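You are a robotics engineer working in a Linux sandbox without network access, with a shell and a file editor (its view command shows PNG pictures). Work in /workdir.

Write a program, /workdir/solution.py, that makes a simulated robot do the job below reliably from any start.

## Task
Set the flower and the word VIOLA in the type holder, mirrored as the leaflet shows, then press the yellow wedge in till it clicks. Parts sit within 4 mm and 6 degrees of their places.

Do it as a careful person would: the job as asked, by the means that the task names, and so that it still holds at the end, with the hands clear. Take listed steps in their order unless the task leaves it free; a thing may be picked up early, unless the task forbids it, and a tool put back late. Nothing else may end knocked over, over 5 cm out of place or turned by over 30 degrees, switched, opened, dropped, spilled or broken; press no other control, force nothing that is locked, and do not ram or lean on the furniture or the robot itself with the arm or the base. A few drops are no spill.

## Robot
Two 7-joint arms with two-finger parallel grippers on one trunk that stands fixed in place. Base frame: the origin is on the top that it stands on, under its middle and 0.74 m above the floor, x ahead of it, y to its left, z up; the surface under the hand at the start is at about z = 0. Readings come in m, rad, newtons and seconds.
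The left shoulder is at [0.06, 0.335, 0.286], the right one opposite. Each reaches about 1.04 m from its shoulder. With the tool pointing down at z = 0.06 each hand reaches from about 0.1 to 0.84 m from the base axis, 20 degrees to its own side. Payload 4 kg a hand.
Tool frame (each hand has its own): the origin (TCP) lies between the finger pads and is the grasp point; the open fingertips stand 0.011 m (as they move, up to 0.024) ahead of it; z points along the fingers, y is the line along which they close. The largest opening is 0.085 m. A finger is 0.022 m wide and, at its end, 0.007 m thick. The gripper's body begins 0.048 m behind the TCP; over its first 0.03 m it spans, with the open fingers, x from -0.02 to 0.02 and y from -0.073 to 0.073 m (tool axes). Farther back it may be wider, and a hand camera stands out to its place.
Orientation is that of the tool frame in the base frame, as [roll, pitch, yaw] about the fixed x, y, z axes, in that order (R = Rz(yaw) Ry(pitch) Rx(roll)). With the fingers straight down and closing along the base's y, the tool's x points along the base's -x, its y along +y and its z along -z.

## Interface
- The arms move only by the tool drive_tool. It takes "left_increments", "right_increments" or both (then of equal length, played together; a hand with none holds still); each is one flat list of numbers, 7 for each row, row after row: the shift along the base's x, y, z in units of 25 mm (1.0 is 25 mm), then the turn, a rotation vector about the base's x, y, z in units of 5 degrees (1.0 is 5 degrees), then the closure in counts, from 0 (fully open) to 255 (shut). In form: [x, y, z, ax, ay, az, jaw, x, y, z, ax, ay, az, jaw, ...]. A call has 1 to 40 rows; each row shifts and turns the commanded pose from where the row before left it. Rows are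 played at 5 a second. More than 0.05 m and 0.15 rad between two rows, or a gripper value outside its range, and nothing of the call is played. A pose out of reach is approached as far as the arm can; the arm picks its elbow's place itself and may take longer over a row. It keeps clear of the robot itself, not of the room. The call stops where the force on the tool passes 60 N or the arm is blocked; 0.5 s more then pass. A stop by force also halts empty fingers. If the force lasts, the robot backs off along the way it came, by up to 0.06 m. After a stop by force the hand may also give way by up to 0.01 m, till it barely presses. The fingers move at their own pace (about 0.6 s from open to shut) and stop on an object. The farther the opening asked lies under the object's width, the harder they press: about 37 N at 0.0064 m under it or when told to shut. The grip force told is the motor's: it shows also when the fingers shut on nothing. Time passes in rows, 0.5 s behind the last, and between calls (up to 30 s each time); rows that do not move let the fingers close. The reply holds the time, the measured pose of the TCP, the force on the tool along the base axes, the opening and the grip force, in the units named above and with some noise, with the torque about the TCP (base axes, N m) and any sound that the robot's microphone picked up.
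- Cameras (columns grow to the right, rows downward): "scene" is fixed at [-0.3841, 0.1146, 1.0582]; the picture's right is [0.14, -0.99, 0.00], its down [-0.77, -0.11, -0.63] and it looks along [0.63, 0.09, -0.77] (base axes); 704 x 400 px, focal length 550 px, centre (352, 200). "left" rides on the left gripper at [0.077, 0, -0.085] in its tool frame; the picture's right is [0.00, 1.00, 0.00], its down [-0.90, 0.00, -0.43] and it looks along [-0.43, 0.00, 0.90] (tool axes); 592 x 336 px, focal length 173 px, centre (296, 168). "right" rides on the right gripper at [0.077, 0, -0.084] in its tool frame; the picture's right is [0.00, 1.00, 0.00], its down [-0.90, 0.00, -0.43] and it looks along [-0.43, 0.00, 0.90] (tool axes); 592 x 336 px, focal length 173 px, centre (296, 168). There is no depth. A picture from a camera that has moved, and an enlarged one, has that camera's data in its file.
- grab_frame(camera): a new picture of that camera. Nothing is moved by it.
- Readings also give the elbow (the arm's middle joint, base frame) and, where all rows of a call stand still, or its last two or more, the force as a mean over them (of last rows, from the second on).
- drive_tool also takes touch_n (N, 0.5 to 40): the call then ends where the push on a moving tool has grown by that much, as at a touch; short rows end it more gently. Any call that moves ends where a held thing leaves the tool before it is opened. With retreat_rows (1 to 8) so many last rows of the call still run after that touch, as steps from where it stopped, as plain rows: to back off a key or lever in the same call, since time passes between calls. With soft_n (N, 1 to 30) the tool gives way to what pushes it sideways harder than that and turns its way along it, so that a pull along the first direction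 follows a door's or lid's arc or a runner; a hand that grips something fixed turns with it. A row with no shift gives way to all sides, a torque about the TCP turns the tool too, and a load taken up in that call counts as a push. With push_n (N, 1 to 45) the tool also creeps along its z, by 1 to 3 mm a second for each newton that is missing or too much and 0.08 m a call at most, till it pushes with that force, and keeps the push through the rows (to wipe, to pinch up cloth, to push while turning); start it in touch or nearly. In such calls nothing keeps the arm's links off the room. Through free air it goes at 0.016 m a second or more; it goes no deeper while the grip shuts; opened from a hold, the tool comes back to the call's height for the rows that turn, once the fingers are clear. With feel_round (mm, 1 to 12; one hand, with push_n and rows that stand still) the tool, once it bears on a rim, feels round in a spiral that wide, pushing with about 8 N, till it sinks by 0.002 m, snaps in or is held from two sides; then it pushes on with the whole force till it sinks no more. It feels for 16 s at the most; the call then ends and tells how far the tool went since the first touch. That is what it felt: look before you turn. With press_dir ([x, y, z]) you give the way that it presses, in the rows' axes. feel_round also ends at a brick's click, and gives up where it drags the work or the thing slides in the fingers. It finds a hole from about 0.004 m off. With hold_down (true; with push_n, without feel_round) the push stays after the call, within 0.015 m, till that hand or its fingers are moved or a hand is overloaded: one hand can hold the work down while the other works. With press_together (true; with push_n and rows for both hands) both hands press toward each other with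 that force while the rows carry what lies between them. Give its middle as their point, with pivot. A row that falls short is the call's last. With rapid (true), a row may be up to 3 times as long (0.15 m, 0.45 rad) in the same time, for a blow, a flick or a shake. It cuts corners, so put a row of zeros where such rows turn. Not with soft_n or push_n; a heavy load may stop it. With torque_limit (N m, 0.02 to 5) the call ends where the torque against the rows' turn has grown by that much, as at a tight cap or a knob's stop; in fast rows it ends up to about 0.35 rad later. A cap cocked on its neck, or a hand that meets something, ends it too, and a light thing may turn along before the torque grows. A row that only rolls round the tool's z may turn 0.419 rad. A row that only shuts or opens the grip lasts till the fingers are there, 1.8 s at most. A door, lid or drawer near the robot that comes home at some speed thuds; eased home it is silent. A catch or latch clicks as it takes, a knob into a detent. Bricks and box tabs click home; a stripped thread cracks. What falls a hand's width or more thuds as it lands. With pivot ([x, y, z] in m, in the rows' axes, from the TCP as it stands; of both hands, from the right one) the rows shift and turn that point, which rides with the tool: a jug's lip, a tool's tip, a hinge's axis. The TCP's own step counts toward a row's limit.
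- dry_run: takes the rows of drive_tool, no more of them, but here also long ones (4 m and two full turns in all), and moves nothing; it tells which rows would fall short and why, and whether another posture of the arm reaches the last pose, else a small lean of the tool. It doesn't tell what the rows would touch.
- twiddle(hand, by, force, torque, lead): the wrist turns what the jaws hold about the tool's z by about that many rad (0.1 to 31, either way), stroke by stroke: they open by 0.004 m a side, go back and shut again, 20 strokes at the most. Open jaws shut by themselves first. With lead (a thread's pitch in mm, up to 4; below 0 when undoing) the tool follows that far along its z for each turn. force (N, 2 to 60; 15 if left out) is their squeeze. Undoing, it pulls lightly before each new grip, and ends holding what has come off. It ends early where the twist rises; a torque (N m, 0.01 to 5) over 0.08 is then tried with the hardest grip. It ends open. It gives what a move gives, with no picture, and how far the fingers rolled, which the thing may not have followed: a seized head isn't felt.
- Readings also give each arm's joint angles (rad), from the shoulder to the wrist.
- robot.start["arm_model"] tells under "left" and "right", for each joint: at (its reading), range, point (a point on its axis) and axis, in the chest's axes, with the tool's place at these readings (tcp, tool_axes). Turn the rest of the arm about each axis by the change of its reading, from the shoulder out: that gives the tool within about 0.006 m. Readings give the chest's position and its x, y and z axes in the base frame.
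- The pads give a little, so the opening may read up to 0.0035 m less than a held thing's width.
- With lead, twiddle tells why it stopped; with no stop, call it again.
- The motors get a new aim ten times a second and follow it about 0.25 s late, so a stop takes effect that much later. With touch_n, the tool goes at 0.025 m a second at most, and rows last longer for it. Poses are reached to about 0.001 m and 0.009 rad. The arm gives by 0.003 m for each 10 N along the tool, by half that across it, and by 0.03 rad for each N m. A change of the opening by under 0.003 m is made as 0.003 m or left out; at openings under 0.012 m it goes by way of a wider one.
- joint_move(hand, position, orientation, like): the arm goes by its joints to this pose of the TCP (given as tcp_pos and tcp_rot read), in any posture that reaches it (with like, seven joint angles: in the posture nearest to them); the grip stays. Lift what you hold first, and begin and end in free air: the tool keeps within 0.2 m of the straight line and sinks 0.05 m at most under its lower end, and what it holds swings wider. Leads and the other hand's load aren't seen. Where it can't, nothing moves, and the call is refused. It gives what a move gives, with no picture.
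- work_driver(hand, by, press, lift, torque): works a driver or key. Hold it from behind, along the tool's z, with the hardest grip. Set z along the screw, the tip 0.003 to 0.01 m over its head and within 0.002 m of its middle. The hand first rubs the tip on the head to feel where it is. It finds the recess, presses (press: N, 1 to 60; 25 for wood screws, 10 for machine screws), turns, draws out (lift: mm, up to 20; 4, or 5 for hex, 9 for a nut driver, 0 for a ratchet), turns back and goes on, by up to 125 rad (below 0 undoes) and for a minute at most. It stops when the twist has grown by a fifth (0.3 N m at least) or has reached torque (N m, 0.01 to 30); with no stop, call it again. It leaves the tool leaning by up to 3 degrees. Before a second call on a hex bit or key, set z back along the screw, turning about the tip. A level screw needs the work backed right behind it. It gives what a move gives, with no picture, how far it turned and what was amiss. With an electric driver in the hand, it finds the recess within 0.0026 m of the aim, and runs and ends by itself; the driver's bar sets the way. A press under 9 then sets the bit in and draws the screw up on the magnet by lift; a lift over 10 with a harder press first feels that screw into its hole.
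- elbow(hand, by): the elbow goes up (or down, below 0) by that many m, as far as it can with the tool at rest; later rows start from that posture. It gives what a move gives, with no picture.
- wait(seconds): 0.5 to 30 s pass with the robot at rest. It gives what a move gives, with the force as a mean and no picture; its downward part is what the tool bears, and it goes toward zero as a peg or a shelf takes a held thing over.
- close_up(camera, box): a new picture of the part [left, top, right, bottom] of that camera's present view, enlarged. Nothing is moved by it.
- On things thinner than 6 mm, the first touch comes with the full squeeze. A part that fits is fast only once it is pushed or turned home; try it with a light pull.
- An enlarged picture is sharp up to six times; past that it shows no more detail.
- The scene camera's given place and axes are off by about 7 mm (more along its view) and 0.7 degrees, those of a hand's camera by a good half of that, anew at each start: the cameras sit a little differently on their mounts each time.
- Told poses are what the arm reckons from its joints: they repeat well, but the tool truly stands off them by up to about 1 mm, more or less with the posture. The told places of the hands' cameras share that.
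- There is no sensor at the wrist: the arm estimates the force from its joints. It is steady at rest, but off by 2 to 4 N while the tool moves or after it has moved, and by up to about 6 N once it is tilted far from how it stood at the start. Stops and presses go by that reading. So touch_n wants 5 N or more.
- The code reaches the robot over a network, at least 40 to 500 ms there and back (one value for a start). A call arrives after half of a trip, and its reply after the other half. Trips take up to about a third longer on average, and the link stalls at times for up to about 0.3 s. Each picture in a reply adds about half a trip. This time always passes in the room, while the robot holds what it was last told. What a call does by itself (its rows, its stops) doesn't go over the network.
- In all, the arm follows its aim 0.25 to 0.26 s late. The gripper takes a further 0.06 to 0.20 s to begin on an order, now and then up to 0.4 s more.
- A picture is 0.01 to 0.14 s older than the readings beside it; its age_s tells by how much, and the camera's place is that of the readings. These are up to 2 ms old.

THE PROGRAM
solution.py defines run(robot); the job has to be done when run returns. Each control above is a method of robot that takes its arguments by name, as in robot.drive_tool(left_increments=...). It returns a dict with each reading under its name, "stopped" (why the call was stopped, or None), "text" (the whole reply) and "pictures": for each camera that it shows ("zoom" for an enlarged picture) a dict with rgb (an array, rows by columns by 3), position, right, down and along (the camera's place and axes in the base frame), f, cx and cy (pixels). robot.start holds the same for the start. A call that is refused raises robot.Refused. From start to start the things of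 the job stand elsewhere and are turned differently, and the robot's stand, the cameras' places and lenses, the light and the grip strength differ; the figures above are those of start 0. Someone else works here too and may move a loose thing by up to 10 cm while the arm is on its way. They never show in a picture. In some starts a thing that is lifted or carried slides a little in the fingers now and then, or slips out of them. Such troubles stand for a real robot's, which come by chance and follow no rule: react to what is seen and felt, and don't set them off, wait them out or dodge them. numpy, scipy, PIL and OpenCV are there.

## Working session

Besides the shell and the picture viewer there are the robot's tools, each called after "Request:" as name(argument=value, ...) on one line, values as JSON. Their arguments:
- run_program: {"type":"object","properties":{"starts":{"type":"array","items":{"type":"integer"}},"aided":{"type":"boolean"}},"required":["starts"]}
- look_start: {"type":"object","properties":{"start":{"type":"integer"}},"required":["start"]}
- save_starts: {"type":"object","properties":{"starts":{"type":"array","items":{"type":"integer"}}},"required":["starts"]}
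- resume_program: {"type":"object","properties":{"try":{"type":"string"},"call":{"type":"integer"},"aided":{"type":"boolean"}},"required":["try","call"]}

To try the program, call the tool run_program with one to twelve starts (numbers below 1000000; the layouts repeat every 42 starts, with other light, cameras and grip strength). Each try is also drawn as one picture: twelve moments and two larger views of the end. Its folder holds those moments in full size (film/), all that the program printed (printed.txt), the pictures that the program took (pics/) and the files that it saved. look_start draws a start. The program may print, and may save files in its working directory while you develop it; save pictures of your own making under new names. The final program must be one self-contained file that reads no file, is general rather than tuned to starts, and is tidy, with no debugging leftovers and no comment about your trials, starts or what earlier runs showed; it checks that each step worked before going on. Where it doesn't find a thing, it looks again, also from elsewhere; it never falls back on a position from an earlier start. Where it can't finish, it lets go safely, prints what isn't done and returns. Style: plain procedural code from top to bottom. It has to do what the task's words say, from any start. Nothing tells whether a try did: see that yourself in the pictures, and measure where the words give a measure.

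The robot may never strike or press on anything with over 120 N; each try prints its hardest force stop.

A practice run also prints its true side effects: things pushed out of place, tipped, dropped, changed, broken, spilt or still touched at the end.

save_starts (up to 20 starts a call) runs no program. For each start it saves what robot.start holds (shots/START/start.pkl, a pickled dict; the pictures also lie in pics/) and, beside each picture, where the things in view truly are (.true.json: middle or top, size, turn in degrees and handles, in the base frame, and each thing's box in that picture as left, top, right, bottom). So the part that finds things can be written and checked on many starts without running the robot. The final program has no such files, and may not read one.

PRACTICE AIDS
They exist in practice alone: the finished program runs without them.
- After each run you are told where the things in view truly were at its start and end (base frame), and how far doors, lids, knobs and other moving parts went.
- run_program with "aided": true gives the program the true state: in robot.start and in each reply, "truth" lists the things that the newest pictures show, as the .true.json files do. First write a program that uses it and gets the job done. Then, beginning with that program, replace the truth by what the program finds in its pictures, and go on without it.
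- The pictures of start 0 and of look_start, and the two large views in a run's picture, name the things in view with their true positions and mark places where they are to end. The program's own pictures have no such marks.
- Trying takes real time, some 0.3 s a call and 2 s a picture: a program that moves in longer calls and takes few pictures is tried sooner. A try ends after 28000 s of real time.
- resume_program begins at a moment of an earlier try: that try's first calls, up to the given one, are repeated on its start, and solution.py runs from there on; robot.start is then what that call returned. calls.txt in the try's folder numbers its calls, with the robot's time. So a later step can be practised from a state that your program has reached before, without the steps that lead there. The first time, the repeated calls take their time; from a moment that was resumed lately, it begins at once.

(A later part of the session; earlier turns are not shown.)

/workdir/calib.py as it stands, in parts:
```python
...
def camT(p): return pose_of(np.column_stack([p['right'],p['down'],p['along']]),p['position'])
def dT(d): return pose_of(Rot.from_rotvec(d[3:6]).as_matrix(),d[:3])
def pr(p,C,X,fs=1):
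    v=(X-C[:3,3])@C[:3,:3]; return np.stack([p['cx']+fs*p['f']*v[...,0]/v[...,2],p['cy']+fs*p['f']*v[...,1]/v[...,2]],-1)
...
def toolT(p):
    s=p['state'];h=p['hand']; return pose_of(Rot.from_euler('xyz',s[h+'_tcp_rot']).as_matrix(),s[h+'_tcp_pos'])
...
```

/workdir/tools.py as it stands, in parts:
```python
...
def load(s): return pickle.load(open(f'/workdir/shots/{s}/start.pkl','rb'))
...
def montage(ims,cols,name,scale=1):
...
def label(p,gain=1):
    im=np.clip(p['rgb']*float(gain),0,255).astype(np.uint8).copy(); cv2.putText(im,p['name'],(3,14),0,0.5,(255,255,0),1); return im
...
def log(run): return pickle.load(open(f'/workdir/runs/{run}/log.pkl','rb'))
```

```bash
cd /workdir && cat calib.py && cat calib2.py && tail -60 solution.py
```

```text
from tools import *
from kin import *
from scipy.optimize import least_squares
from scipy import ndimage as ndi
np.set_printoptions(precision=2,suppress=True,linewidth=170)
def camT(p): return pose_of(np.column_stack([p['right'],p['down'],p['along']]),p['position'])
def dT(d): return pose_of(Rot.from_rotvec(d[3:6]).as_matrix(),d[:3])
def pr(p,C,X,fs=1):
    v=(X-C[:3,3])@C[:3,:3]; return np.stack([p['cx']+fs*p['f']*v[...,0]/v[...,2],p['cy']+fs*p['f']*v[...,1]/v[...,2]],-1)
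def tf(T,X): return X@T[:3,:3].T+T[:3,3]
def toolT(p):
    s=p['state'];h=p['hand']; return pose_of(Rot.from_euler('xyz',s[h+'_tcp_rot']).as_matrix(),s[h+'_tcp_pos'])
def pieces(a,b,n,trim=0.08):
    t=np.linspace(trim,1-trim,n+1)[:,None]; P=np.array(a)*(1-t)+np.array(b)*t; return np.stack([P[:-1],P[1:]],1)
def measure(p,uv,reach):
    img=p.setdefault('g',np.sqrt(p['rgb'].astype(np.float32)))
    t=uv[:,1]-uv[:,0]; n=np.stack([-t[:,1],t[:,0]],1); n/=np.linalg.norm(n,axis=1)[:,None]
    al=np.linspace(0,1,12); ac=np.arange(-reach-3,reach+3.01,0.5)
    G=(uv[:,0,None,None]+t[:,None,None]*al[None,:,None,None]+n[:,None,None]*ac[None,None,:,None]).astype(np.float32)-0.5
    ins=((G[...,0]>0)&(G[...,0]<591)&(G[...,1]>0)&(G[...,1]<335)).all((1,2))
    V=cv2.remap(img,G[...,0].reshape(-1,len(ac)),G[...,1].reshape(-1,len(ac)),cv2.INTER_LINEAR).reshape(len(uv),len(al),len(ac),3).mean(1)
    g=np.linalg.norm(ndi.gaussian_filter1d(V,2,axis=1,order=1),axis=2)[:,5:-5]; ac=ac[5:-5]
    k=np.clip(g.argmax(1),1,len(ac)-2); i=np.arange(len(uv)); a,b,c=g[i,k-1],g[i,k],g[i,k+1]
    ok=ins&(b>=a)&(b>=c)&(b>0.04)
    off=ac[k]+0.5*0.5*(a-c)/(a-2*b+c-1e-9)
    return uv.mean(1)+n*off[:,None],n,ok,b
names='xp yp zb xw0 xw1 yo yi zw xs ys xe xd rd zd xb1'.split()
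g0=np.array([100,35,16,-79,79,23.8,15.8,27,67,14.7,-68.5,88.5,5,17,79])/1000
def holder(g):
    xp,yp,zb,xw0,xw1,yo,yi,zw,xs,ys,xe,xd,rd,zd,xb1=g; E=[];K=[]
    def add(name,a,b,n): E.append(pieces(a,b,n)); K.extend([name]*n)
    for s in (1,-1):
        add('yp',(-xp,s*yp,zb),(xp,s*yp,zb),10); add('xp',(s*xp,-yp,zb),(s*xp,yp,zb),4)
        add('yo',(xw0,s*yo,zw),(xw1,s*yo,zw),8); add('yi',(xe,s*yi,zw),(xs,s*yi,zw),8); add('ys',(xs,s*ys,zw),(xb1,s*ys,zw),2)
    add('xs',(xs,-ys,zw),(xs,ys,zw),4); add('xb1',(xb1,-ys,zw),(xb1,ys,zw),4); add('xw0',(xw0,-yo,zw),(xw0,yo,zw),4); add('xe',(xe,-ys,zw),(xe,ys,zw),3)
    for a in np.arange(12)*np.pi/6:
        c=np.array([xd+rd*np.cos(a),rd*np.sin(a),zd]); t=np.array([-np.sin(a),np.cos(a),0])*0.0006
        E.append(np.array([[c-t,c+t]])); K.append('dot')
    return np.concatenate(E),np.array(K)
def draw(p,uv,gain=1.5,sc=2):
    im=cv2.resize(label(p,gain),None,fx=sc,fy=sc,interpolation=cv2.INTER_CUBIC)
    for a,b in uv: cv2.line(im,tuple(int(x*sc*16-8) for x in a),tuple(int(x*sc*16-8) for x in b),(255,0,255),1,cv2.LINE_AA,4)
    return im
if __name__=='__main__':
    sets=[];views=[]
    for r,s in enumerate((19,12,17)):
        L,st=log('007_start%d'%s); H=[t for t in st['truth'] if t['name']=='type holder'][0]
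        sets.append([*H['centre'][:2],np.radians(H['yaw']),0])
        for c,idx in enumerate(([0,1,2,3],[12,13,14,15])):
            views+=[(L[i],r,2*r+c) for i in idx]
    sets.append([0.153,-0.058,np.radians(-92),0]); views+=[(p,3,6) for p in pics('005_start2') if p['name'][:3] in ('019','027','030','032','034','036','038','037','033','024')]
    Hs=np.array(sets); D=np.zeros((7,7))
    HT=lambda h:pose_of(about(2,h[2]),[h[0],h[1],h[3]])
    for c in range(7):
        obs=[]
        for p,r,cc in views:
            if cc!=c: continue
            rgb=p['rgb'].astype(float); m=(rgb[...,0]>1.5*rgb[...,2]+10)&(rgb[...,1]>0.62*rgb[...,0])&(rgb[...,1]>1.5*rgb[...,2])
            n,lab,stt,cen=cv2.connectedComponentsWithStats(m.astype(np.uint8)); X=tf(HT(Hs[r]),np.array([0.073,0,0.027]))
            u=pr(p,camT(p),X); k=[j for j in range(1,n) if stt[j,4]>200]; 
            if not k: continue
            k=min(k,key=lambda j:np.linalg.norm(cen[j]-u)); obs.append((p,X,cen[k]+.5))
        f=least_squares(lambda d:np.concatenate([pr(p,camT(p)@dT(np.r_[d,0,0,0]),X)-u for p,X,u in obs]),np.zeros(3)); D[c,:3]=f.x; print(f.x*1000,f.fun)
    g=g0.copy(); W=np.zeros((len(views),6))
    def unpack(x): return x[:15],x[15:31].reshape(4,4),x[31:80].reshape(7,7),x[80:].reshape(-1,6)
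    x=np.r_[g,Hs.ravel(),D.ravel(),W.ravel()]
    def uvs(x):
        g,Hs,D,W=unpack(x); E,K=holder(g)
        return [pr(p,camT(p)@dT(D[c])@dT(W[i]),tf(HT(Hs[r]),E),1+D[c,6]) for i,(p,r,c) in enumerate(views)]
    for it,reach in enumerate((9,8,6,5,4,3,2,2,2)):
        M=[measure(v[0],uv,reach) for v,uv in zip(views,uvs(x))]
        def res(x):
            g,Hs,D,W=unpack(x)
            return np.concatenate([(((uv.mean(1)-m)*n).sum(1)*np.minimum(b/0.15,1))[ok]/0.5 for uv,(m,n,ok,b) in zip(uvs(x),M)]+[(g-g0)/(0.002 if it>1 else 0.0005),[(g[7]-0.027)/0.0002],Hs[:,3]/0.001,(D/[.01,.01,.01,.01,.01,.01,0.02 if it>6 else 0.0001]).ravel(),(W/[.0005,.0005,.0005,.0015,.0015,.0015]).ravel()])
        x=least_squares(res,x,loss='soft_l1',x_scale=0.001,max_nfev=8).x
        print(it,x[:15]*1000,x[31:80].reshape(7,7)[:,6]*1000)
    g,Hs,D,W=unpack(x); print(dict(zip(names,np.round(g*1000,2)))); print((Hs-np.array(sets))*1000); print(D*1000); print(W.std(0)*1000)
    E,K=holder(g)
    for k in np.unique(K):
        e=np.concatenate([((uv.mean(1)-m)*n).sum(1)[ok&(K==k)] for uv,(m,n,ok,b) in zip(uvs(x),M)]); bb=np.concatenate([b[ok&(K==k)] for m,n,ok,b in M]); print(k,len(e),np.median(np.abs(e)).round(2),np.median(bb).round(2))
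    pickle.dump((g,Hs,D,W),open('tmp/cal.pkl','wb'))
    montage([draw(views[i][0],uvs(x)[i],sc=1.6) for i in (0,12,25,30)],2,'tmp/m1.png')
from calib import *
from scipy.sparse import lil_matrix
names='xp yp zb xw0 xw1 yo yi zw xs ys xe xd rd zd xb1 zs'.split()
g0=np.array([100,36,15.5,-79.3,79,23.7,15.9,27,66.5,14.6,-68.7,88.6,5.1,17.5,79.2,25.5])/1000
def holder(g):
    xp,yp,zb,xw0,xw1,yo,yi,zw,xs,ys,xe,xd,rd,zd,xb1,zs=g; E=[];K=[]
    def add(name,a,b,n): E.append(pieces(a,b,n)); K.extend([name]*n)
    for s in (1,-1):
        add('yp',(-xp,s*yp,zb),(xp,s*yp,zb),10); add('xp',(s*xp,-yp,zb),(s*xp,yp,zb),4)
        add('yo',(xw0,s*yo,zw),(xw1,s*yo,zw),8); add('yi',(xe,s*yi,zw),(xs,s*yi,zw),8); add('ys',(xs,s*ys,zw),(xb1,s*ys,zw),2)
    add('xs',(xs,-ys,zs),(xs,ys,zs),4); add('xb1',(xb1,-ys,zw),(xb1,ys,zw),4); add('xw0',(xw0,-yo,zw),(xw0,yo,zw),4); add('xe',(xe,-ys,zw),(xe,ys,zw),3)
    for a in np.arange(12)*np.pi/6:
        c=np.array([xd+rd*np.cos(a),rd*np.sin(a),zd]); t=np.array([-np.sin(a),np.cos(a),0])*0.0006
        E.append(np.array([[c-t,c+t]])); K.append('dot')
    return np.concatenate(E),np.array(K)
OUT={'yp':1,'xp':0}
if __name__=='__main__':
    sets=[];views=[];pads=[]
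    for r,s in enumerate((19,61,103,145)):
        L,st=log('008_start%d'%s); H=[t for t in st['truth'] if t['name']=='type holder'][0]
        sets.append([*H['centre'][:2],np.radians(H['yaw']),0])
        for c,h in enumerate(HANDS):
            LL=[p for p in L if p['hand']==h]; views+=[(p,r,2*r+c) for p in LL[1:-1]]; pads.append([LL[0],LL[-1]])
    Hs=np.array(sets); D=np.zeros((8,7))
    HT=lambda h:pose_of(about(2,h[2]),[h[0],h[1],h[3]])
    for c in range(8):
        obs=[]
        for p,r,cc in views:
            if cc!=c: continue
            rgb=p['rgb'].astype(float); m=(rgb[...,0]>1.5*rgb[...,2]+10)&(rgb[...,1]>0.62*rgb[...,0])&(rgb[...,1]>1.5*rgb[...,2])
            n,lab,stt,cen=cv2.connectedComponentsWithStats(m.astype(np.uint8)); X=tf(HT(Hs[r]),np.array([0.073,0,0.027]))
            u=pr(p,camT(p),X); k=[j for j in range(1,n) if stt[j,4]>200]
            if k: k=min(k,key=lambda j:np.linalg.norm(cen[j]-u)); obs.append((p,X,cen[k]+.5))
        f=least_squares(lambda d:np.concatenate([pr(p,camT(p)@dT(d),X)-u for p,X,u in obs]+[d[3:]/0.005]),np.zeros(6),loss='cauchy',f_scale=2,x_scale=0.001); D[c,:6]=f.x
    print(D*1000)
    g=g0.copy(); nv=len(views)
    def unpack(x): return x[:16],x[16:32].reshape(4,4),x[32:88].reshape(8,7),x[88:].reshape(-1,6)
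    x=np.r_[g,Hs.ravel(),D.ravel(),np.zeros(nv*6)]
    def cam(x,i): g,Hs,D,W=unpack(x); p,r,c=views[i]; return camT(p)@dT(D[c])@dT(W[i])
    def uv1(x,i,E=None):
        g,Hs,D,W=unpack(x); p,r,c=views[i]
        return pr(p,cam(x,i),tf(HT(Hs[r]),holder(g)[0] if E is None else E),1+D[c,6])
    for it,reach in enumerate((8,6,5,4,3,2,2,2,2,2)):
        E,K=holder(x[:16]); J=[];R=[]; stats={}
        A=np.zeros((len(x),len(x))); b=np.zeros(len(x))
        Eg=[holder(x[:16]+np.eye(16)[k]*1e-5)[0] for k in range(16)]
        for i,(p,r,c) in enumerate(views):
            uv=uv1(x,i,E); m,n,ok,st=measure(p,uv,reach)
            cl=np.linalg.inv(HT(unpack(x)[1][r]))@cam(x,i)[:,3]; mid=E.mean(1)
            ok&=~((K=='yp')&(cl[1]*np.sign(mid[:,1])>0.036))&~((K=='xp')&(cl[0]*np.sign(mid[:,0])>0.1))&~((K=='dot')&(cl[0]<0)&(mid[:,0]<0.089))
            e=((uv.mean(1)-m)*n).sum(1); idx=list(range(16))+list(range(16+4*r,20+4*r))+list(range(32+7*c,39+7*c))+list(range(88+6*i,94+6*i)); Ji=[]
            for k in idx:
                y=x.copy(); y[k]+=1e-5; Ji.append(((uv1(y,i,Eg[k] if k<16 else E).mean(1)-uv.mean(1))*n).sum(1)/1e-5)
            Ji=np.array(Ji).T; w=ok*np.minimum(st/0.3,1)/(0.4**2)/(1+(e/(0.25*reach))**2)
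            A[np.ix_(idx,idx)]+=Ji.T@(Ji*w[:,None]); b[idx]+=Ji.T@(w*e)
            for k in np.unique(K): stats.setdefault(k,[]).extend(e[ok&(K==k)])
        sig=np.r_[np.full(16,0.002 if it>1 else 0.0003),np.tile([1,1,1,0.0005],4),np.tile([.02,.02,.02,.02,.02,.02,0.03 if it>7 else 1e-5],8),np.tile([.0005,.0005,.0005,.001,.001,.001],nv)]; sig[7]=0.00005
        x0=np.zeros(len(x)); x0[:16]=g0; x0[16:32]=np.array(sets).ravel()
        x=x-np.linalg.solve(A+np.diag(1/sig**2),b+(x-x0)/sig**2)
        if it in (7,9):
            g,Hs,D,W=unpack(x); print(' '.join(f'{a}={v*1000:.2f}' for a,v in zip(names,g))); print((Hs-np.array(sets))*1000); print(D*1000); print(W.std(0)*1000); print({k:round(float(np.median(np.abs(v))),2) for k,v in stats.items()})
            if it==7: pickle.dump((g,Hs,D,pads),open('tmp/cal.pkl','wb'))
    row=list(d/n/0.025)+list(np.degrees(r/n)/5)+[jaw]
    S['s']=S['r'].drive_tool(**{h+'_increments':[float(x) for x in row*n+[0,0,0,0,0,0,jaw]*extra]},**kw)
    report('move',h,T); return S['s']
def jaws(h,jaw):
    S['s']=S['r'].drive_tool(**{h+'_increments':[0,0,0,0,0,0,jaw]}); report('jaw %d'%jaw,h,pose(h))
def jq(h,q):
    T=link_frames(h,q)[0,7]
    try: S['s']=S['r'].joint_move(hand=h,position=[float(x) for x in T[:3,3]],orientation=[float(x) for x in Rot.from_matrix(T[:3,:3]).as_euler('xyz')],like=[float(x) for x in q])
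    except S['r'].Refused as e: print('refused',e,np.round(q,2)); return False
    report('jmove',h,T); print('      dq',np.round(joints(h)-q,3)); return True
def go(h,T):
    Q=postures(h,T)
    if not len(Q): print('no ik',h,T[:3,3]); return False
    el=link_frames(h,Q)[:,3,:3,3]
    c=np.abs(Q-joints(h)).sum(1)*0.1-el[:,2]*3-np.minimum(np.hypot(el[:,0],el[:,1]),0.25)*10+np.abs(Q[:,2])*.3+np.abs(Q[:,4])*.3
    return jq(h,Q[np.argmin(c)])
def down(p,yaw=0,tilt=0): return pose_of(about(2,np.radians(yaw))@about(1,np.radians(tilt))@np.diag([-1,1,-1.]),p)
CAM=np.array([0.077,0,-0.085])
def view(X,dist,yaw,tilt=0,off=0):
    T=down([0,0,0],yaw,tilt); a=about(1,np.radians(-off))@[0,0,1]
    T[:3,3]=np.array(X)-T[:3,:3]@(CAM+dist*a); return T
PARK=np.array([0,-0.3,0,1.2,0,1.7,0])
def zoom(h,X,width):
    T=pose(h); R=T[:3,:3]; c=T[:3,3]+R@CAM
    r,d,a=R@[0,1,0],R@[-0.9026,0,-0.4305],R@[-0.4305,0,0.9026]
    f=172.6
    v=np.array(X)-c; z=v@a; u0=296+f*(v@r)/z; v0=168+f*(v@d)/z; w=min(296,max(f*width/z,592/6)/2); hh=w*336/592
    u0=np.clip(u0,w,592-w); v0=np.clip(v0,hh,336-hh)
    return box(h,[u0-w,v0-hh,u0+w,v0+hh])
def box(h,b):
    r=S['r'].close_up(camera=h,box=[int(round(x)) for x in b]); return keep(h,r['pictures']['zoom'])
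def grab(h): return keep(h,S['r'].grab_frame(camera=h)['pictures'][h])
import pickle
LOG=[]
def keep(h,p):
    p=dict(p); p['hand']=h; p['state']={k:v for k,v in S['s'].items() if k not in('pictures','text')}; p['name']='%d%s'%(len(LOG),h[0]); LOG.append(p); return p
def save(): pickle.dump((LOG,S['r'].start),open('log.pkl','wb'))
def aim(c,X,up=(0,0,1)):
    a=np.array(X,float)-c; a/=np.linalg.norm(a); r=np.cross(up,a); r/=np.linalg.norm(r); x=np.cross(r,a)
    R=np.column_stack([x,r,a])@about(1,np.radians(10)); return pose_of(R,c-R@CAM)
def run(robot):
    init(robot)
    T={t['name']:t for t in robot.start['truth']}
    try:
        for h in HANDS: box(h,[170,180,422,323])
        jq('left',PARK); h='right'
        for k,t in T.items():
            if 'block' in k or 'wedge' in k:
                X=np.array(t['centre'])+[0,0,0.012]
                for yaw in (0,-45,45,90):
                    if go(h,view(X,0.15,yaw,0,0)): zoom(h,X,0.07); break
        go('right',down([0.33,-0.25,0.3],0))
        go('left',aim(np.array([0.33,0.3,0.45]),[0.33,-0.25,0.42]))
        for yaw,jaw in ((0,0),(0,170),(90,170),(90,0),(90,120),(90,255),(-90,120)):
            go('right',down([0.33,-0.25,0.3],yaw)); jaws('right',jaw); zoom('left',[0.33,-0.25,0.40],0.5)
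        grab('left'); jaws('right',0)
        jq('right',PARK)
        for c,X in (([0.33,0.25,0.3],[0,0,0.1]),([0.33,0.25,0.4],[0,0,0.6]),([0.45,0.0,0.4],[0,0,0.1]),([0.0,0.25,0.3],[0,0,0.05])):
            if go('left',aim(np.array(c),X)): grab('left'); zoom('left',X,0.4)
    finally: save()
```

```bash
cd /workdir && cat > t1.py <<'E'
from calib import *
g,Hs,D,pads=pickle.load(open('tmp/cal.pkl','rb'))
print(D*1000)
montage([label(p[0],1.2) for p in pads],2,'tmp/m1.png')
p=pads[0][0]; print({k:v for k,v in p.items() if k not in('rgb','state','g')})
E
python t1.py
```

```text
[[  0.7   -5.59   4.27   4.39  -6.27   0.71   0.  ]
 [  1.93  -1.19  -3.21  -6.62  -8.26   5.74   0.  ]
 [ -0.89   0.83   3.08   1.49  -1.79  -0.97   0.  ]
 [ -1.36   1.87   2.18  -7.15  -2.39   1.3    0.  ]
 [  1.89  -4.02  -2.71  -2.42   1.68  12.84   0.  ]
 [  0.34   0.49  -0.77 -13.77  -2.49   4.44   0.  ]
 [ -2.56  -4.9    4.3   -2.    -4.42   3.37   0.  ]
 [ -3.64  -2.14  -0.06  -3.31  -2.99   2.88   0.  ]]
{'position': array([0.37, 0.12, 0.34]), 'right': array([-0.,  1., -0.]), 'down': array([0.9 , 0.  , 0.43]), 'along': array([ 0.43, -0.  , -0.9 ]), 'f': 405.6, 'cx': 296.0, 'cy': -28.2, 'age_s': 0.046, 'hand': 'left', 'name': '0l'}
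```

View /workdir/tmp/m1.png

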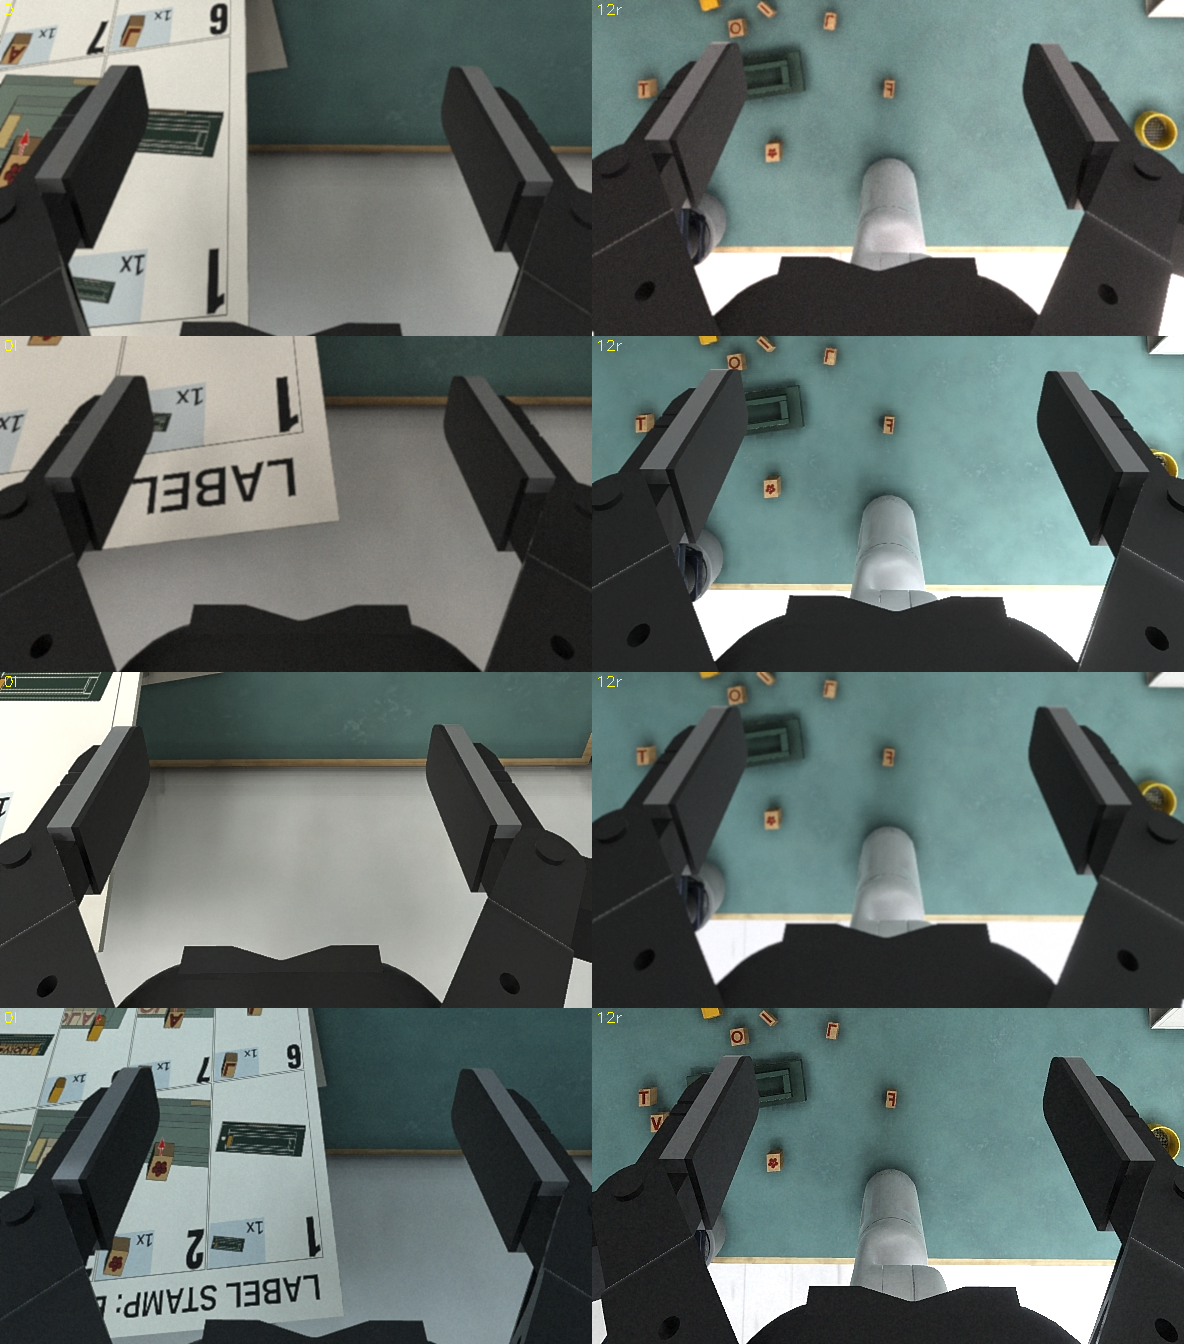

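```bash
cd /workdir && cat > t1.py <<'E'
from calib import *
g,Hs,D,pads=pickle.load(open('tmp/cal.pkl','rb'))
ims=[]
for c in (0,1,3,6):
    p=pads[c][0]; C=np.linalg.inv(toolT(p))@camT(p)@dT(D[c])
    print(C[:3,3]*1000, (np.linalg.inv(toolT(p))@camT(p))[:3].round(4).tolist())
    res=0.00016; ys=np.arange(-0.065,0.065,res); zs=np.arange(0.025,-0.06,-res); Y,Z=np.meshgrid(ys,zs)
    uv=pr(p,C,np.stack([0*Y+0.011,Y,Z],-1)).astype(np.float32)-.5
    im=cv2.remap((np.sqrt(p['rgb']/255.)*255*1.2).clip(0,255).astype(np.uint8),uv[...,0],uv[...,1],cv2.INTER_CUBIC)
    for y in (-.05,-.0425,0,.0425,.05): x=int((y+.065)/res); im[::4,x]=(255,0,255)
    for z in (.011,0,-.026,-.048): x=int((.025-z)/res); im[x,::4]=(255,0,255)
    ims.append(im)
montage(ims,2,'tmp/m1.png')
E
python t1.py
```

```text
[ 80.61  -0.01 -78.94] [[-0.0005, -0.9028, -0.4301, 0.0774], [1.0, -0.0004, -0.0004, -0.0007], [0.0001, -0.4301, 0.9028, -0.0852]]
[ 77.83   3.2  -87.06] [[0.0002, -0.9028, -0.43, 0.0754], [1.0, 0.0001, 0.0002, 0.0013], [-0.0001, -0.43, 0.9028, -0.0847]]
[ 74.96  -1.81 -81.95] [[-0.0013, -0.903, -0.4297, 0.0776], [1.0, -0.0011, -0.0006, -0.0005], [-0.0001, -0.4297, 0.903, -0.0831]]
[ 80.44  -2.34 -79.06] [[-0.0022, -0.9024, -0.4309, 0.0779], [1.0, -0.0021, -0.0008, 0.0002], [-0.0001, -0.4309, 0.9024, -0.085]]
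```

View /workdir/tmp/m1.png

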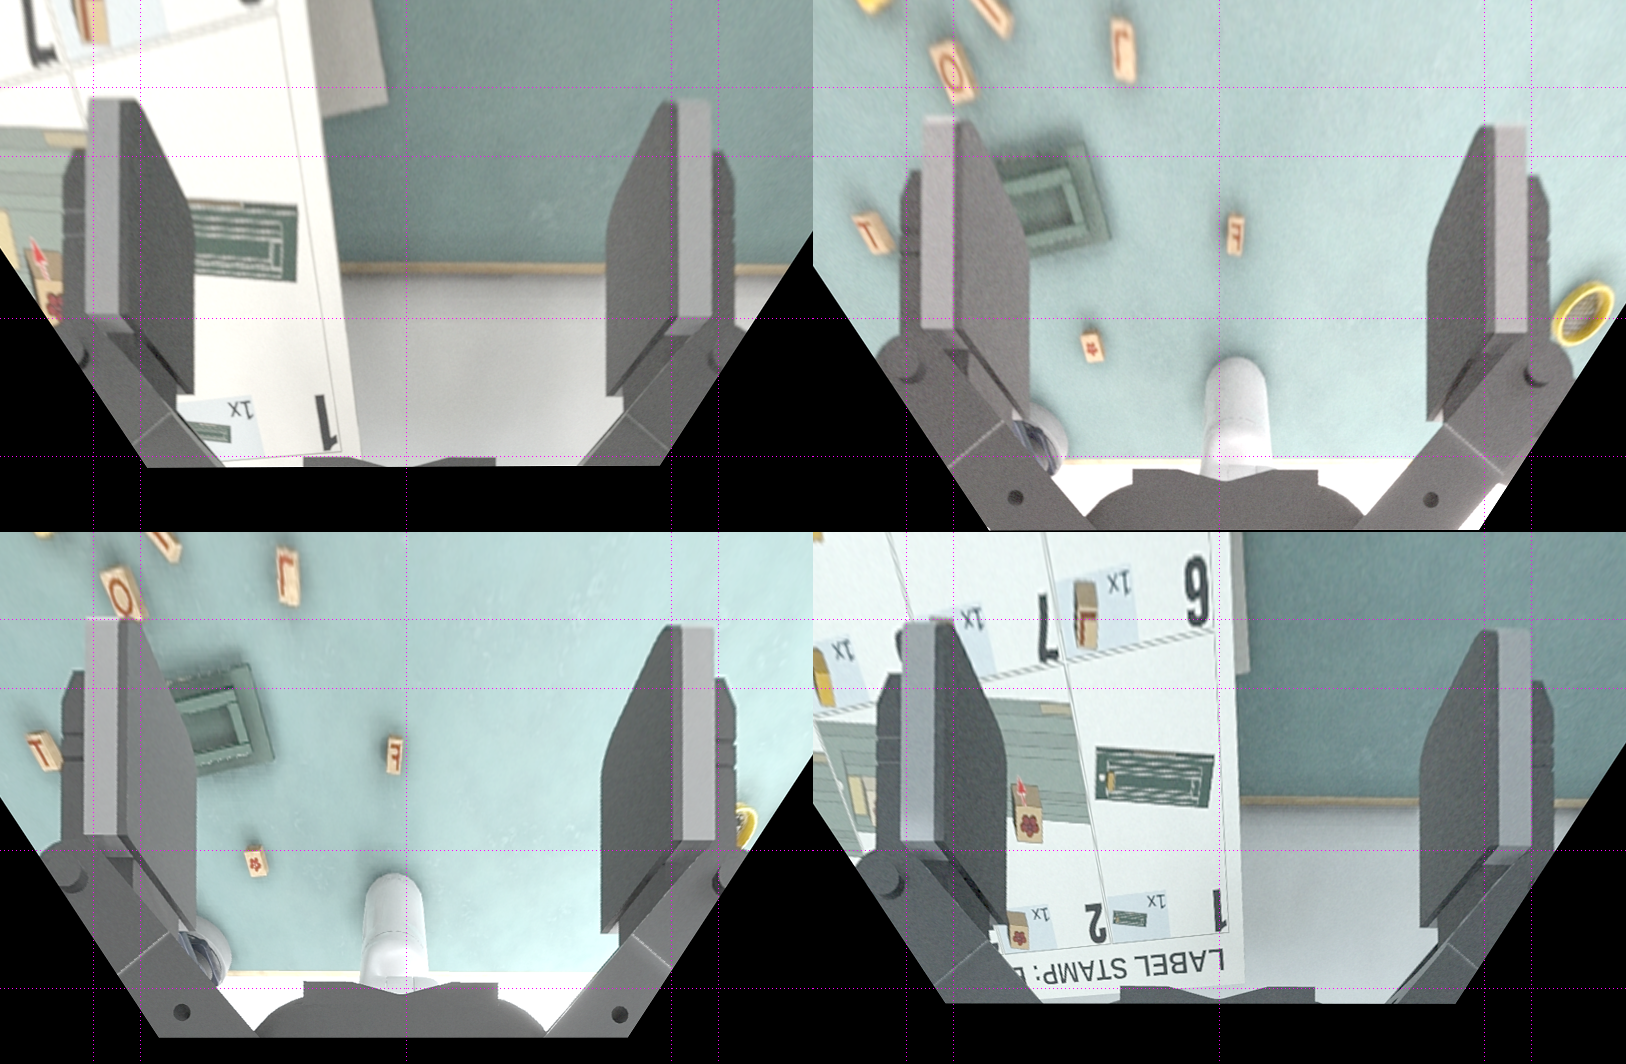

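```bash
cd /workdir && cat > t1.py <<'E'
from calib import *
g,Hs,D,pads=pickle.load(open('tmp/cal.pkl','rb'))
ims=[]
for c in (1,3):
    p=pads[c][0]
    im=(np.sqrt(p['rgb']/255.)*255*1.2).clip(0,255).astype(np.uint8)
    ims.append(cv2.resize(im,None,fx=2.5,fy=2.5,interpolation=cv2.INTER_CUBIC))
montage(ims,1,'tmp/m1.png')
for c in range(8):
    for p in pads[c]:
        s=p['state'];h=p['hand']
        print(c,(np.linalg.inv(toolT(p))@camT(p))[:3,3].round(4)*1000,s[h+'_finger_gap'],s[h+'_tcp_pos'],s[h+'_tcp_rot'],p['f'],p['cx'],p['cy'])
E
python t1.py
```

```text
0 [ 77.4  -0.7 -85.2] 0.0851 [0.4433, 0.1222, 0.2535] [-3.141, 0.0, -3.141] 405.6 296.0 -28.2
0 [ 77.   -0.7 -84.8] 0.0851 [0.2843, -0.0794, 0.1772] [-3.138, 0.001, 3.14] 405.6 296.0 -28.2
1 [ 75.4   1.3 -84.7] 0.0851 [0.3415, -0.3288, 0.6179] [3.136, -0.541, 0.0] 405.6 296.0 -28.2
1 [ 77.7  -1.5 -83.9] 0.0851 [0.2841, -0.0787, 0.1764] [-3.138, -0.003, 3.138] 405.6 296.0 -28.2
2 [ 76.1   0.5 -85.2] 0.0853 [0.5363, 0.0918, 0.2738] [3.138, 0.002, 3.138] 405.6 296.0 -28.2
2 [ 76.3   0.3 -85. ] 0.0853 [0.2844, -0.0791, 0.1765] [3.14, -0.002, -3.138] 405.6 296.0 -28.2
3 [ 77.6  -0.5 -83.1] 0.0853 [0.3411, -0.3283, 0.6185] [3.138, -0.541, 0.002] 405.6 296.0 -28.2
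3 [ 75.8  -0.  -83.7] 0.0853 [0.2846, -0.0787, 0.1762] [-3.138, -0.002, 3.137] 405.6 296.0 -28.2
4 [ 76.2   0.1 -85.1] 0.0853 [0.5169, 0.1669, 0.255] [3.141, 0.0, -3.138] 405.6 296.0 -28.2
4 [ 76.3   0.1 -85.2] 0.0853 [0.2841, -0.079, 0.1765] [3.138, -0.002, -3.138] 405.6 296.0 -28.2
5 [ 77.5   0.1 -83.8] 0.0853 [0.3418, -0.3289, 0.6174] [3.14, -0.541, 0.005] 405.6 296.0 -28.2
5 [ 74.7   0.7 -84.4] 0.0853 [0.2837, -0.0792, 0.1761] [3.14, 0.0, -3.142] 405.6 296.0 -28.2
6 [ 77.9   0.2 -85. ] 0.0852 [0.368, 0.0793, 0.3222] [3.14, -0.002, -3.138] 405.6 296.0 -28.2
6 [ 77.5  -0.1 -85.2] 0.0852 [0.2843, -0.0791, 0.1768] [3.14, 0.0, -3.14] 405.6 296.0 -28.2
7 [ 75.2  -0.1 -84.7] 0.0852 [0.342, -0.3286, 0.6179] [3.136, -0.539, 0.004] 405.6 296.0 -28.2
7 [ 78.5  -0.1 -83.9] 0.0852 [0.2846, -0.0786, 0.176] [-3.136, -0.002, -3.142] 405.6 296.0 -28.2
```

View /workdir/tmp/m1.png

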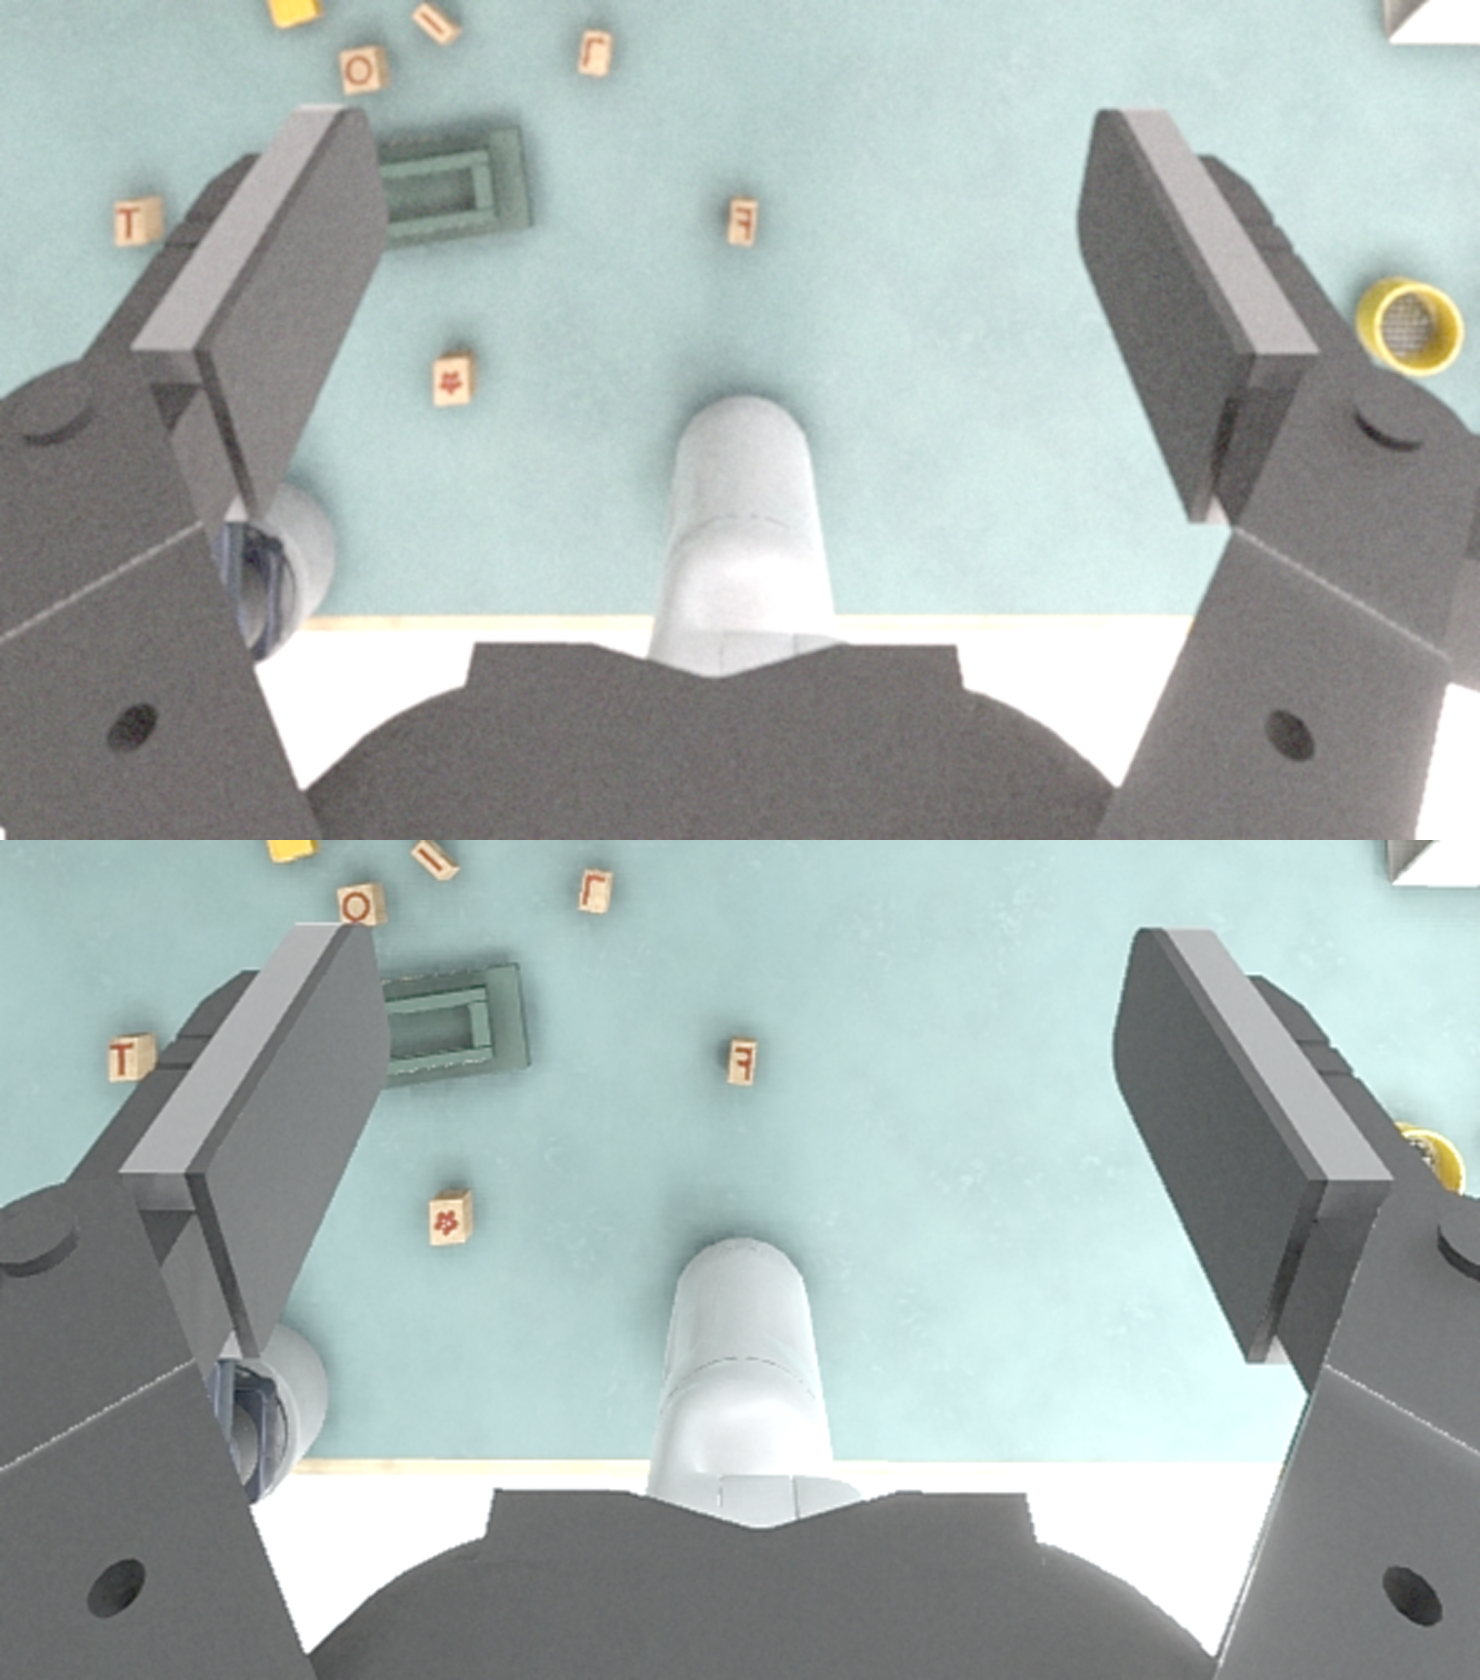

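```bash
cd /workdir && cat > t1.py <<'E'
from calib import *
for run in ('008_start19','008_start145'):
  L,st=log(run)
  for p in L:
    s=p['state'];h=p['hand']; M=np.linalg.inv(toolT(p))@camT(p)
    M0=np.array([[0,-0.9026,-0.4305],[1,0,0],[0,-0.4305,0.9026]])
    print(p['name'],M[:3,3].round(4)*1000,Rot.from_matrix(M[:3,:3]@M0.T).as_rotvec()*1000,s[h+'_tcp_pos'],s[h+'_tcp_rot'],p['age_s'],s['t'])
E
python t1.py; cat runs/008_start19/calls.txt | head -20; ls runs/008_start19/pics | head -5; cat runs/008_start19/pics/$(ls runs/008_start19/pics | grep json | sed -n 5p)
```

```text
0l [ 77.4  -0.7 -85.2] [0.16 0.45 0.51] [0.4433, 0.1222, 0.2535] [-3.141, 0.0, -3.141] 0.046 7.8
1l [ 77.3  -0.6 -85.2] [0.63 0.   0.51] [0.2568, -0.0792, 0.2223] [-3.141, 0.0, -3.141] 0.029 11.6
2l [ 77.4  -0.6 -85.3] [ 0.3  -0.04  0.37] [0.2838, -0.079, 0.0955] [-3.141, 0.0, -3.141] 0.025 14.5
3l [ 77.   -1.  -85.6] [ 0.16 -0.42 -0.71] [0.2476, -0.0782, 0.1297] [3.142, 0.263, -3.138] 0.047 18.4
4l [ 77.6  -0.7 -84.7] [ 0.71 -0.36  1.18] [0.3211, -0.0791, 0.0995] [3.14, -0.435, -3.141] 0.028 23.7
5l [ 77.5   0.5 -85.1] [-0.46  0.9  -1.69] [0.2418, -0.0413, 0.1149] [3.138, 0.0, -1.573] 0.025 31.8
6l [ 77.6   0.5 -84.9] [0.38 1.51 0.42] [0.2417, 0.0056, 0.2045] [3.14, -0.351, -1.573] 0.033 36.0
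7l [ 76.6   1.1 -85.3] [ 0.06 -0.12  0.12] [0.2236, -0.0752, 0.2024] [3.136, 0.0, -0.173] 0.022 44.3
8l [ 76.5   0.6 -85.1] [-1.15 -0.04 -0.15] [0.201, -0.0721, 0.0951] [-3.14, -0.005, -0.173] 0.031 47.2
9l [ 76.4  -0.6 -85.1] [-0.05 -1.77 -0.71] [0.2418, -0.117, 0.1149] [3.14, -0.002, 1.567] 0.049 54.1
10l [ 76.4  -0.4 -85. ] [-0.87 -2.05 -0.34] [0.2418, -0.1643, 0.2047] [3.14, -0.353, 1.573] 0.045 58.5
11l [ 77.   -0.7 -84.8] [-1.78  1.26 -1.55] [0.2843, -0.0794, 0.1772] [-3.138, 0.001, 3.14] 0.047 73.6
12r [ 75.4   1.3 -84.7] [-0.11  0.5  -0.17] [0.3415, -0.3288, 0.6179] [3.136, -0.541, 0.0] 0.037 80.0
13r [ 78.2  -1.1 -83.6] [ 0.78 -0.22 -0.2 ] [0.257, -0.0788, 0.2226] [3.14, 0.0, 3.142] 0.022 88.5
14r [ 78.   -1.3 -84. ] [ 0.54 -0.31 -0.24] [0.2836, -0.0791, 0.0955] [3.14, 0.0, 3.142] 0.027 91.8
15r [ 78.1  -1.  -84.4] [0.74 0.78 0.34] [0.2475, -0.0793, 0.1299] [3.14, 0.262, 3.14] 0.028 95.9
16r [ 77.5  -1.2 -83.3] [ 1.21  0.14 -0.08] [0.3209, -0.079, 0.0992] [3.14, -0.436, -3.138] 0.032 101.3
17r [ 78.    1.3 -83.6] [0.29 0.63 0.26] [0.2422, -0.0421, 0.1148] [3.138, -0.002, -1.567] 0.042 118.4
18r [ 77.8   1.4 -83.7] [0.22 1.08 1.25] [0.2422, 0.0055, 0.2048] [3.141, -0.345, -1.57] 0.03 122.6
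19r [ 75.9   1.3 -83.6] [-0.61 -0.02  0.22] [0.2233, -0.0761, 0.2028] [3.14, 0.0, -0.175] 0.051 129.7
20r [ 76.1   1.6 -83.7] [-0.99 -0.24 -0.  ] [0.2016, -0.0716, 0.0953] [3.141, 0.0, -0.175] 0.045 132.9
21r [ 75.5  -1.  -83.8] [ 0.78 -1.37  0.35] [0.2418, -0.1162, 0.1147] [3.141, -0.002, 1.569] 0.031 140.5
22r [ 75.3  -1.  -84.7] [-0.45 -0.31 -0.05] [0.2416, -0.1639, 0.2048] [-3.141, -0.349, 1.572] 0.031 145.1
23r [ 77.7  -1.5 -83.9] [-0.01 -0.23  0.27] [0.2841, -0.0787, 0.1764] [-3.138, -0.003, 3.138] 0.05 148.1
0l [ 77.9   0.2 -85. ] [-0.15 -0.44  2.19] [0.368, 0.0793, 0.3222] [3.14, -0.002, -3.138] 0.054 7.8
1l [ 77.6   0.3 -85.2] [-0.9   0.44  1.87] [0.2568, -0.0788, 0.2224] [3.14, 0.0, -3.138] 0.023 11.2
2l [ 77.9  -0.1 -85.2] [-1.21  0.66  1.59] [0.2839, -0.0791, 0.0948] [3.14, 0.0, -3.138] 0.052 14.1
3l [ 77.6  -0.1 -85.2] [-0.72  1.17  0.08] [0.2478, -0.0794, 0.1301] [-3.14, 0.257, -3.142] 0.045 17.9
4l [ 77.7   0.3 -84.3] [ 0.19 -0.26 -0.55] [0.3209, -0.0792, 0.0994] [3.14, -0.44, 3.141] 0.039 23.1
5l [ 76.7   1.  -84.8] [ 0.89 -0.88  1.21] [0.2418, -0.0415, 0.1146] [-3.142, -0.002, -1.573] 0.026 31.1
6l [ 76.7   0.8 -85.6] [0.44 0.68 0.06] [0.2422, 0.0059, 0.2047] [-3.138, -0.347, -1.573] 0.049 35.2
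7l [ 76.1   0.4 -84.8] [ 0.05 -0.88  1.55] [0.2242, -0.0757, 0.2033] [3.138, 0.0, -0.173] 0.029 43.3
8l [ 76.3   0.2 -85.1] [ 1.58 -0.74  0.95] [0.201, -0.0717, 0.0952] [3.14, 0.002, -0.173] 0.048 46.2
9l [ 77.  -1. -85.] [0.1  0.33 0.13] [0.2421, -0.1164, 0.1149] [3.14, -0.002, 1.569] 0.053 52.8
10l [ 77.4  -0.7 -85.2] [0.36 1.19 0.62] [0.2419, -0.1643, 0.2047] [3.14, -0.347, 1.574] 0.053 57.1
11l [ 77.5  -0.1 -85.2] [-1.55  0.35  1.03] [0.2843, -0.0791, 0.1768] [3.14, 0.0, -3.14] 0.045 71.9
12r [ 75.2  -0.1 -84.7] [ 1.36 -0.03  1.47] [0.342, -0.3286, 0.6179] [3.136, -0.539, 0.004] 0.04 78.3
13r [ 78.6   0.5 -83.9] [-1.8   0.73  1.07] [0.257, -0.0789, 0.2223] [-3.141, -0.002, 3.141] 0.053 86.6
14r [ 78.3   0.1 -83.8] [-2.09  0.18  0.65] [0.2836, -0.0789, 0.0956] [-3.141, -0.003, 3.141] 0.033 89.8
15r [ 78.2   0.1 -84.3] [-0.58 -0.75  0.12] [0.2479, -0.0791, 0.1298] [3.142, 0.256, 3.138] 0.036 94.0
16r [ 77.6   0.5 -83.4] [-1.03  0.54 -0.06] [0.3206, -0.0791, 0.0992] [-3.14, -0.434, 3.138] 0.03 99.2
17r [ 76.4   1.5 -83.6] [-0.08  0.1   2.55] [0.2426, -0.0418, 0.1146] [3.138, 0.0, -1.565] 0.03 116.3
18r [ 76.1   1.4 -84. ] [ 0.44 -0.81 -0.13] [0.242, 0.0055, 0.2048] [3.138, -0.349, -1.571] 0.02 120.4
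19r [ 75.1  -0.5 -83.8] [-0.21  0.12  0.97] [0.2237, -0.076, 0.203] [3.14, 0.0, -0.173] 0.029 127.3
20r [ 75.2  -0.4 -83.8] [ 0.4  -0.21  0.48] [0.2009, -0.072, 0.0953] [3.14, 0.0, -0.173] 0.038 130.5
21r [ 77.6  -1.5 -83.4] [0.3  0.19 0.65] [0.242, -0.1165, 0.1148] [3.14, -0.002, 1.573] 0.048 138.0
22r [ 76.9  -1.2 -83.8] [0.13 1.11 0.98] [0.2418, -0.1644, 0.2049] [-3.142, -0.351, 1.567] 0.041 142.4
23r [ 78.5  -0.1 -83.9] [-1.82 -0.48  1.29] [0.2846, -0.0786, 0.176] [-3.136, -0.002, -3.142] 0.024 145.4
1 7.8 s joint_move
2 7.9 s close_up
3 10.6 s joint_move
4 11.6 s drive_tool
5 11.7 s close_up
6 13.5 s joint_move
7 14.5 s drive_tool
8 14.6 s close_up
9 17.4 s joint_move
10 18.4 s drive_tool
11 18.5 s close_up
12 22.7 s joint_move
13 23.7 s drive_tool
14 23.8 s close_up
15 30.8 s joint_move
16 31.8 s drive_tool
17 31.9 s close_up
18 34.9 s joint_move
19 36.0 s drive_tool
20 36.1 s close_up
000_left.json
000_left.png
000_right.json
000_right.png
000_scene.json
{"position": [0.1795, -0.0798, 0.3075], "right": [-0.0001, 1.0, -0.0012], "down": [0.9026, 0.0006, 0.4305], "along": [0.4305, -0.0011, -0.9026], "f": 663.6, "cx": 296.0, "cy": 327.5, "age_s": 0.029}
```

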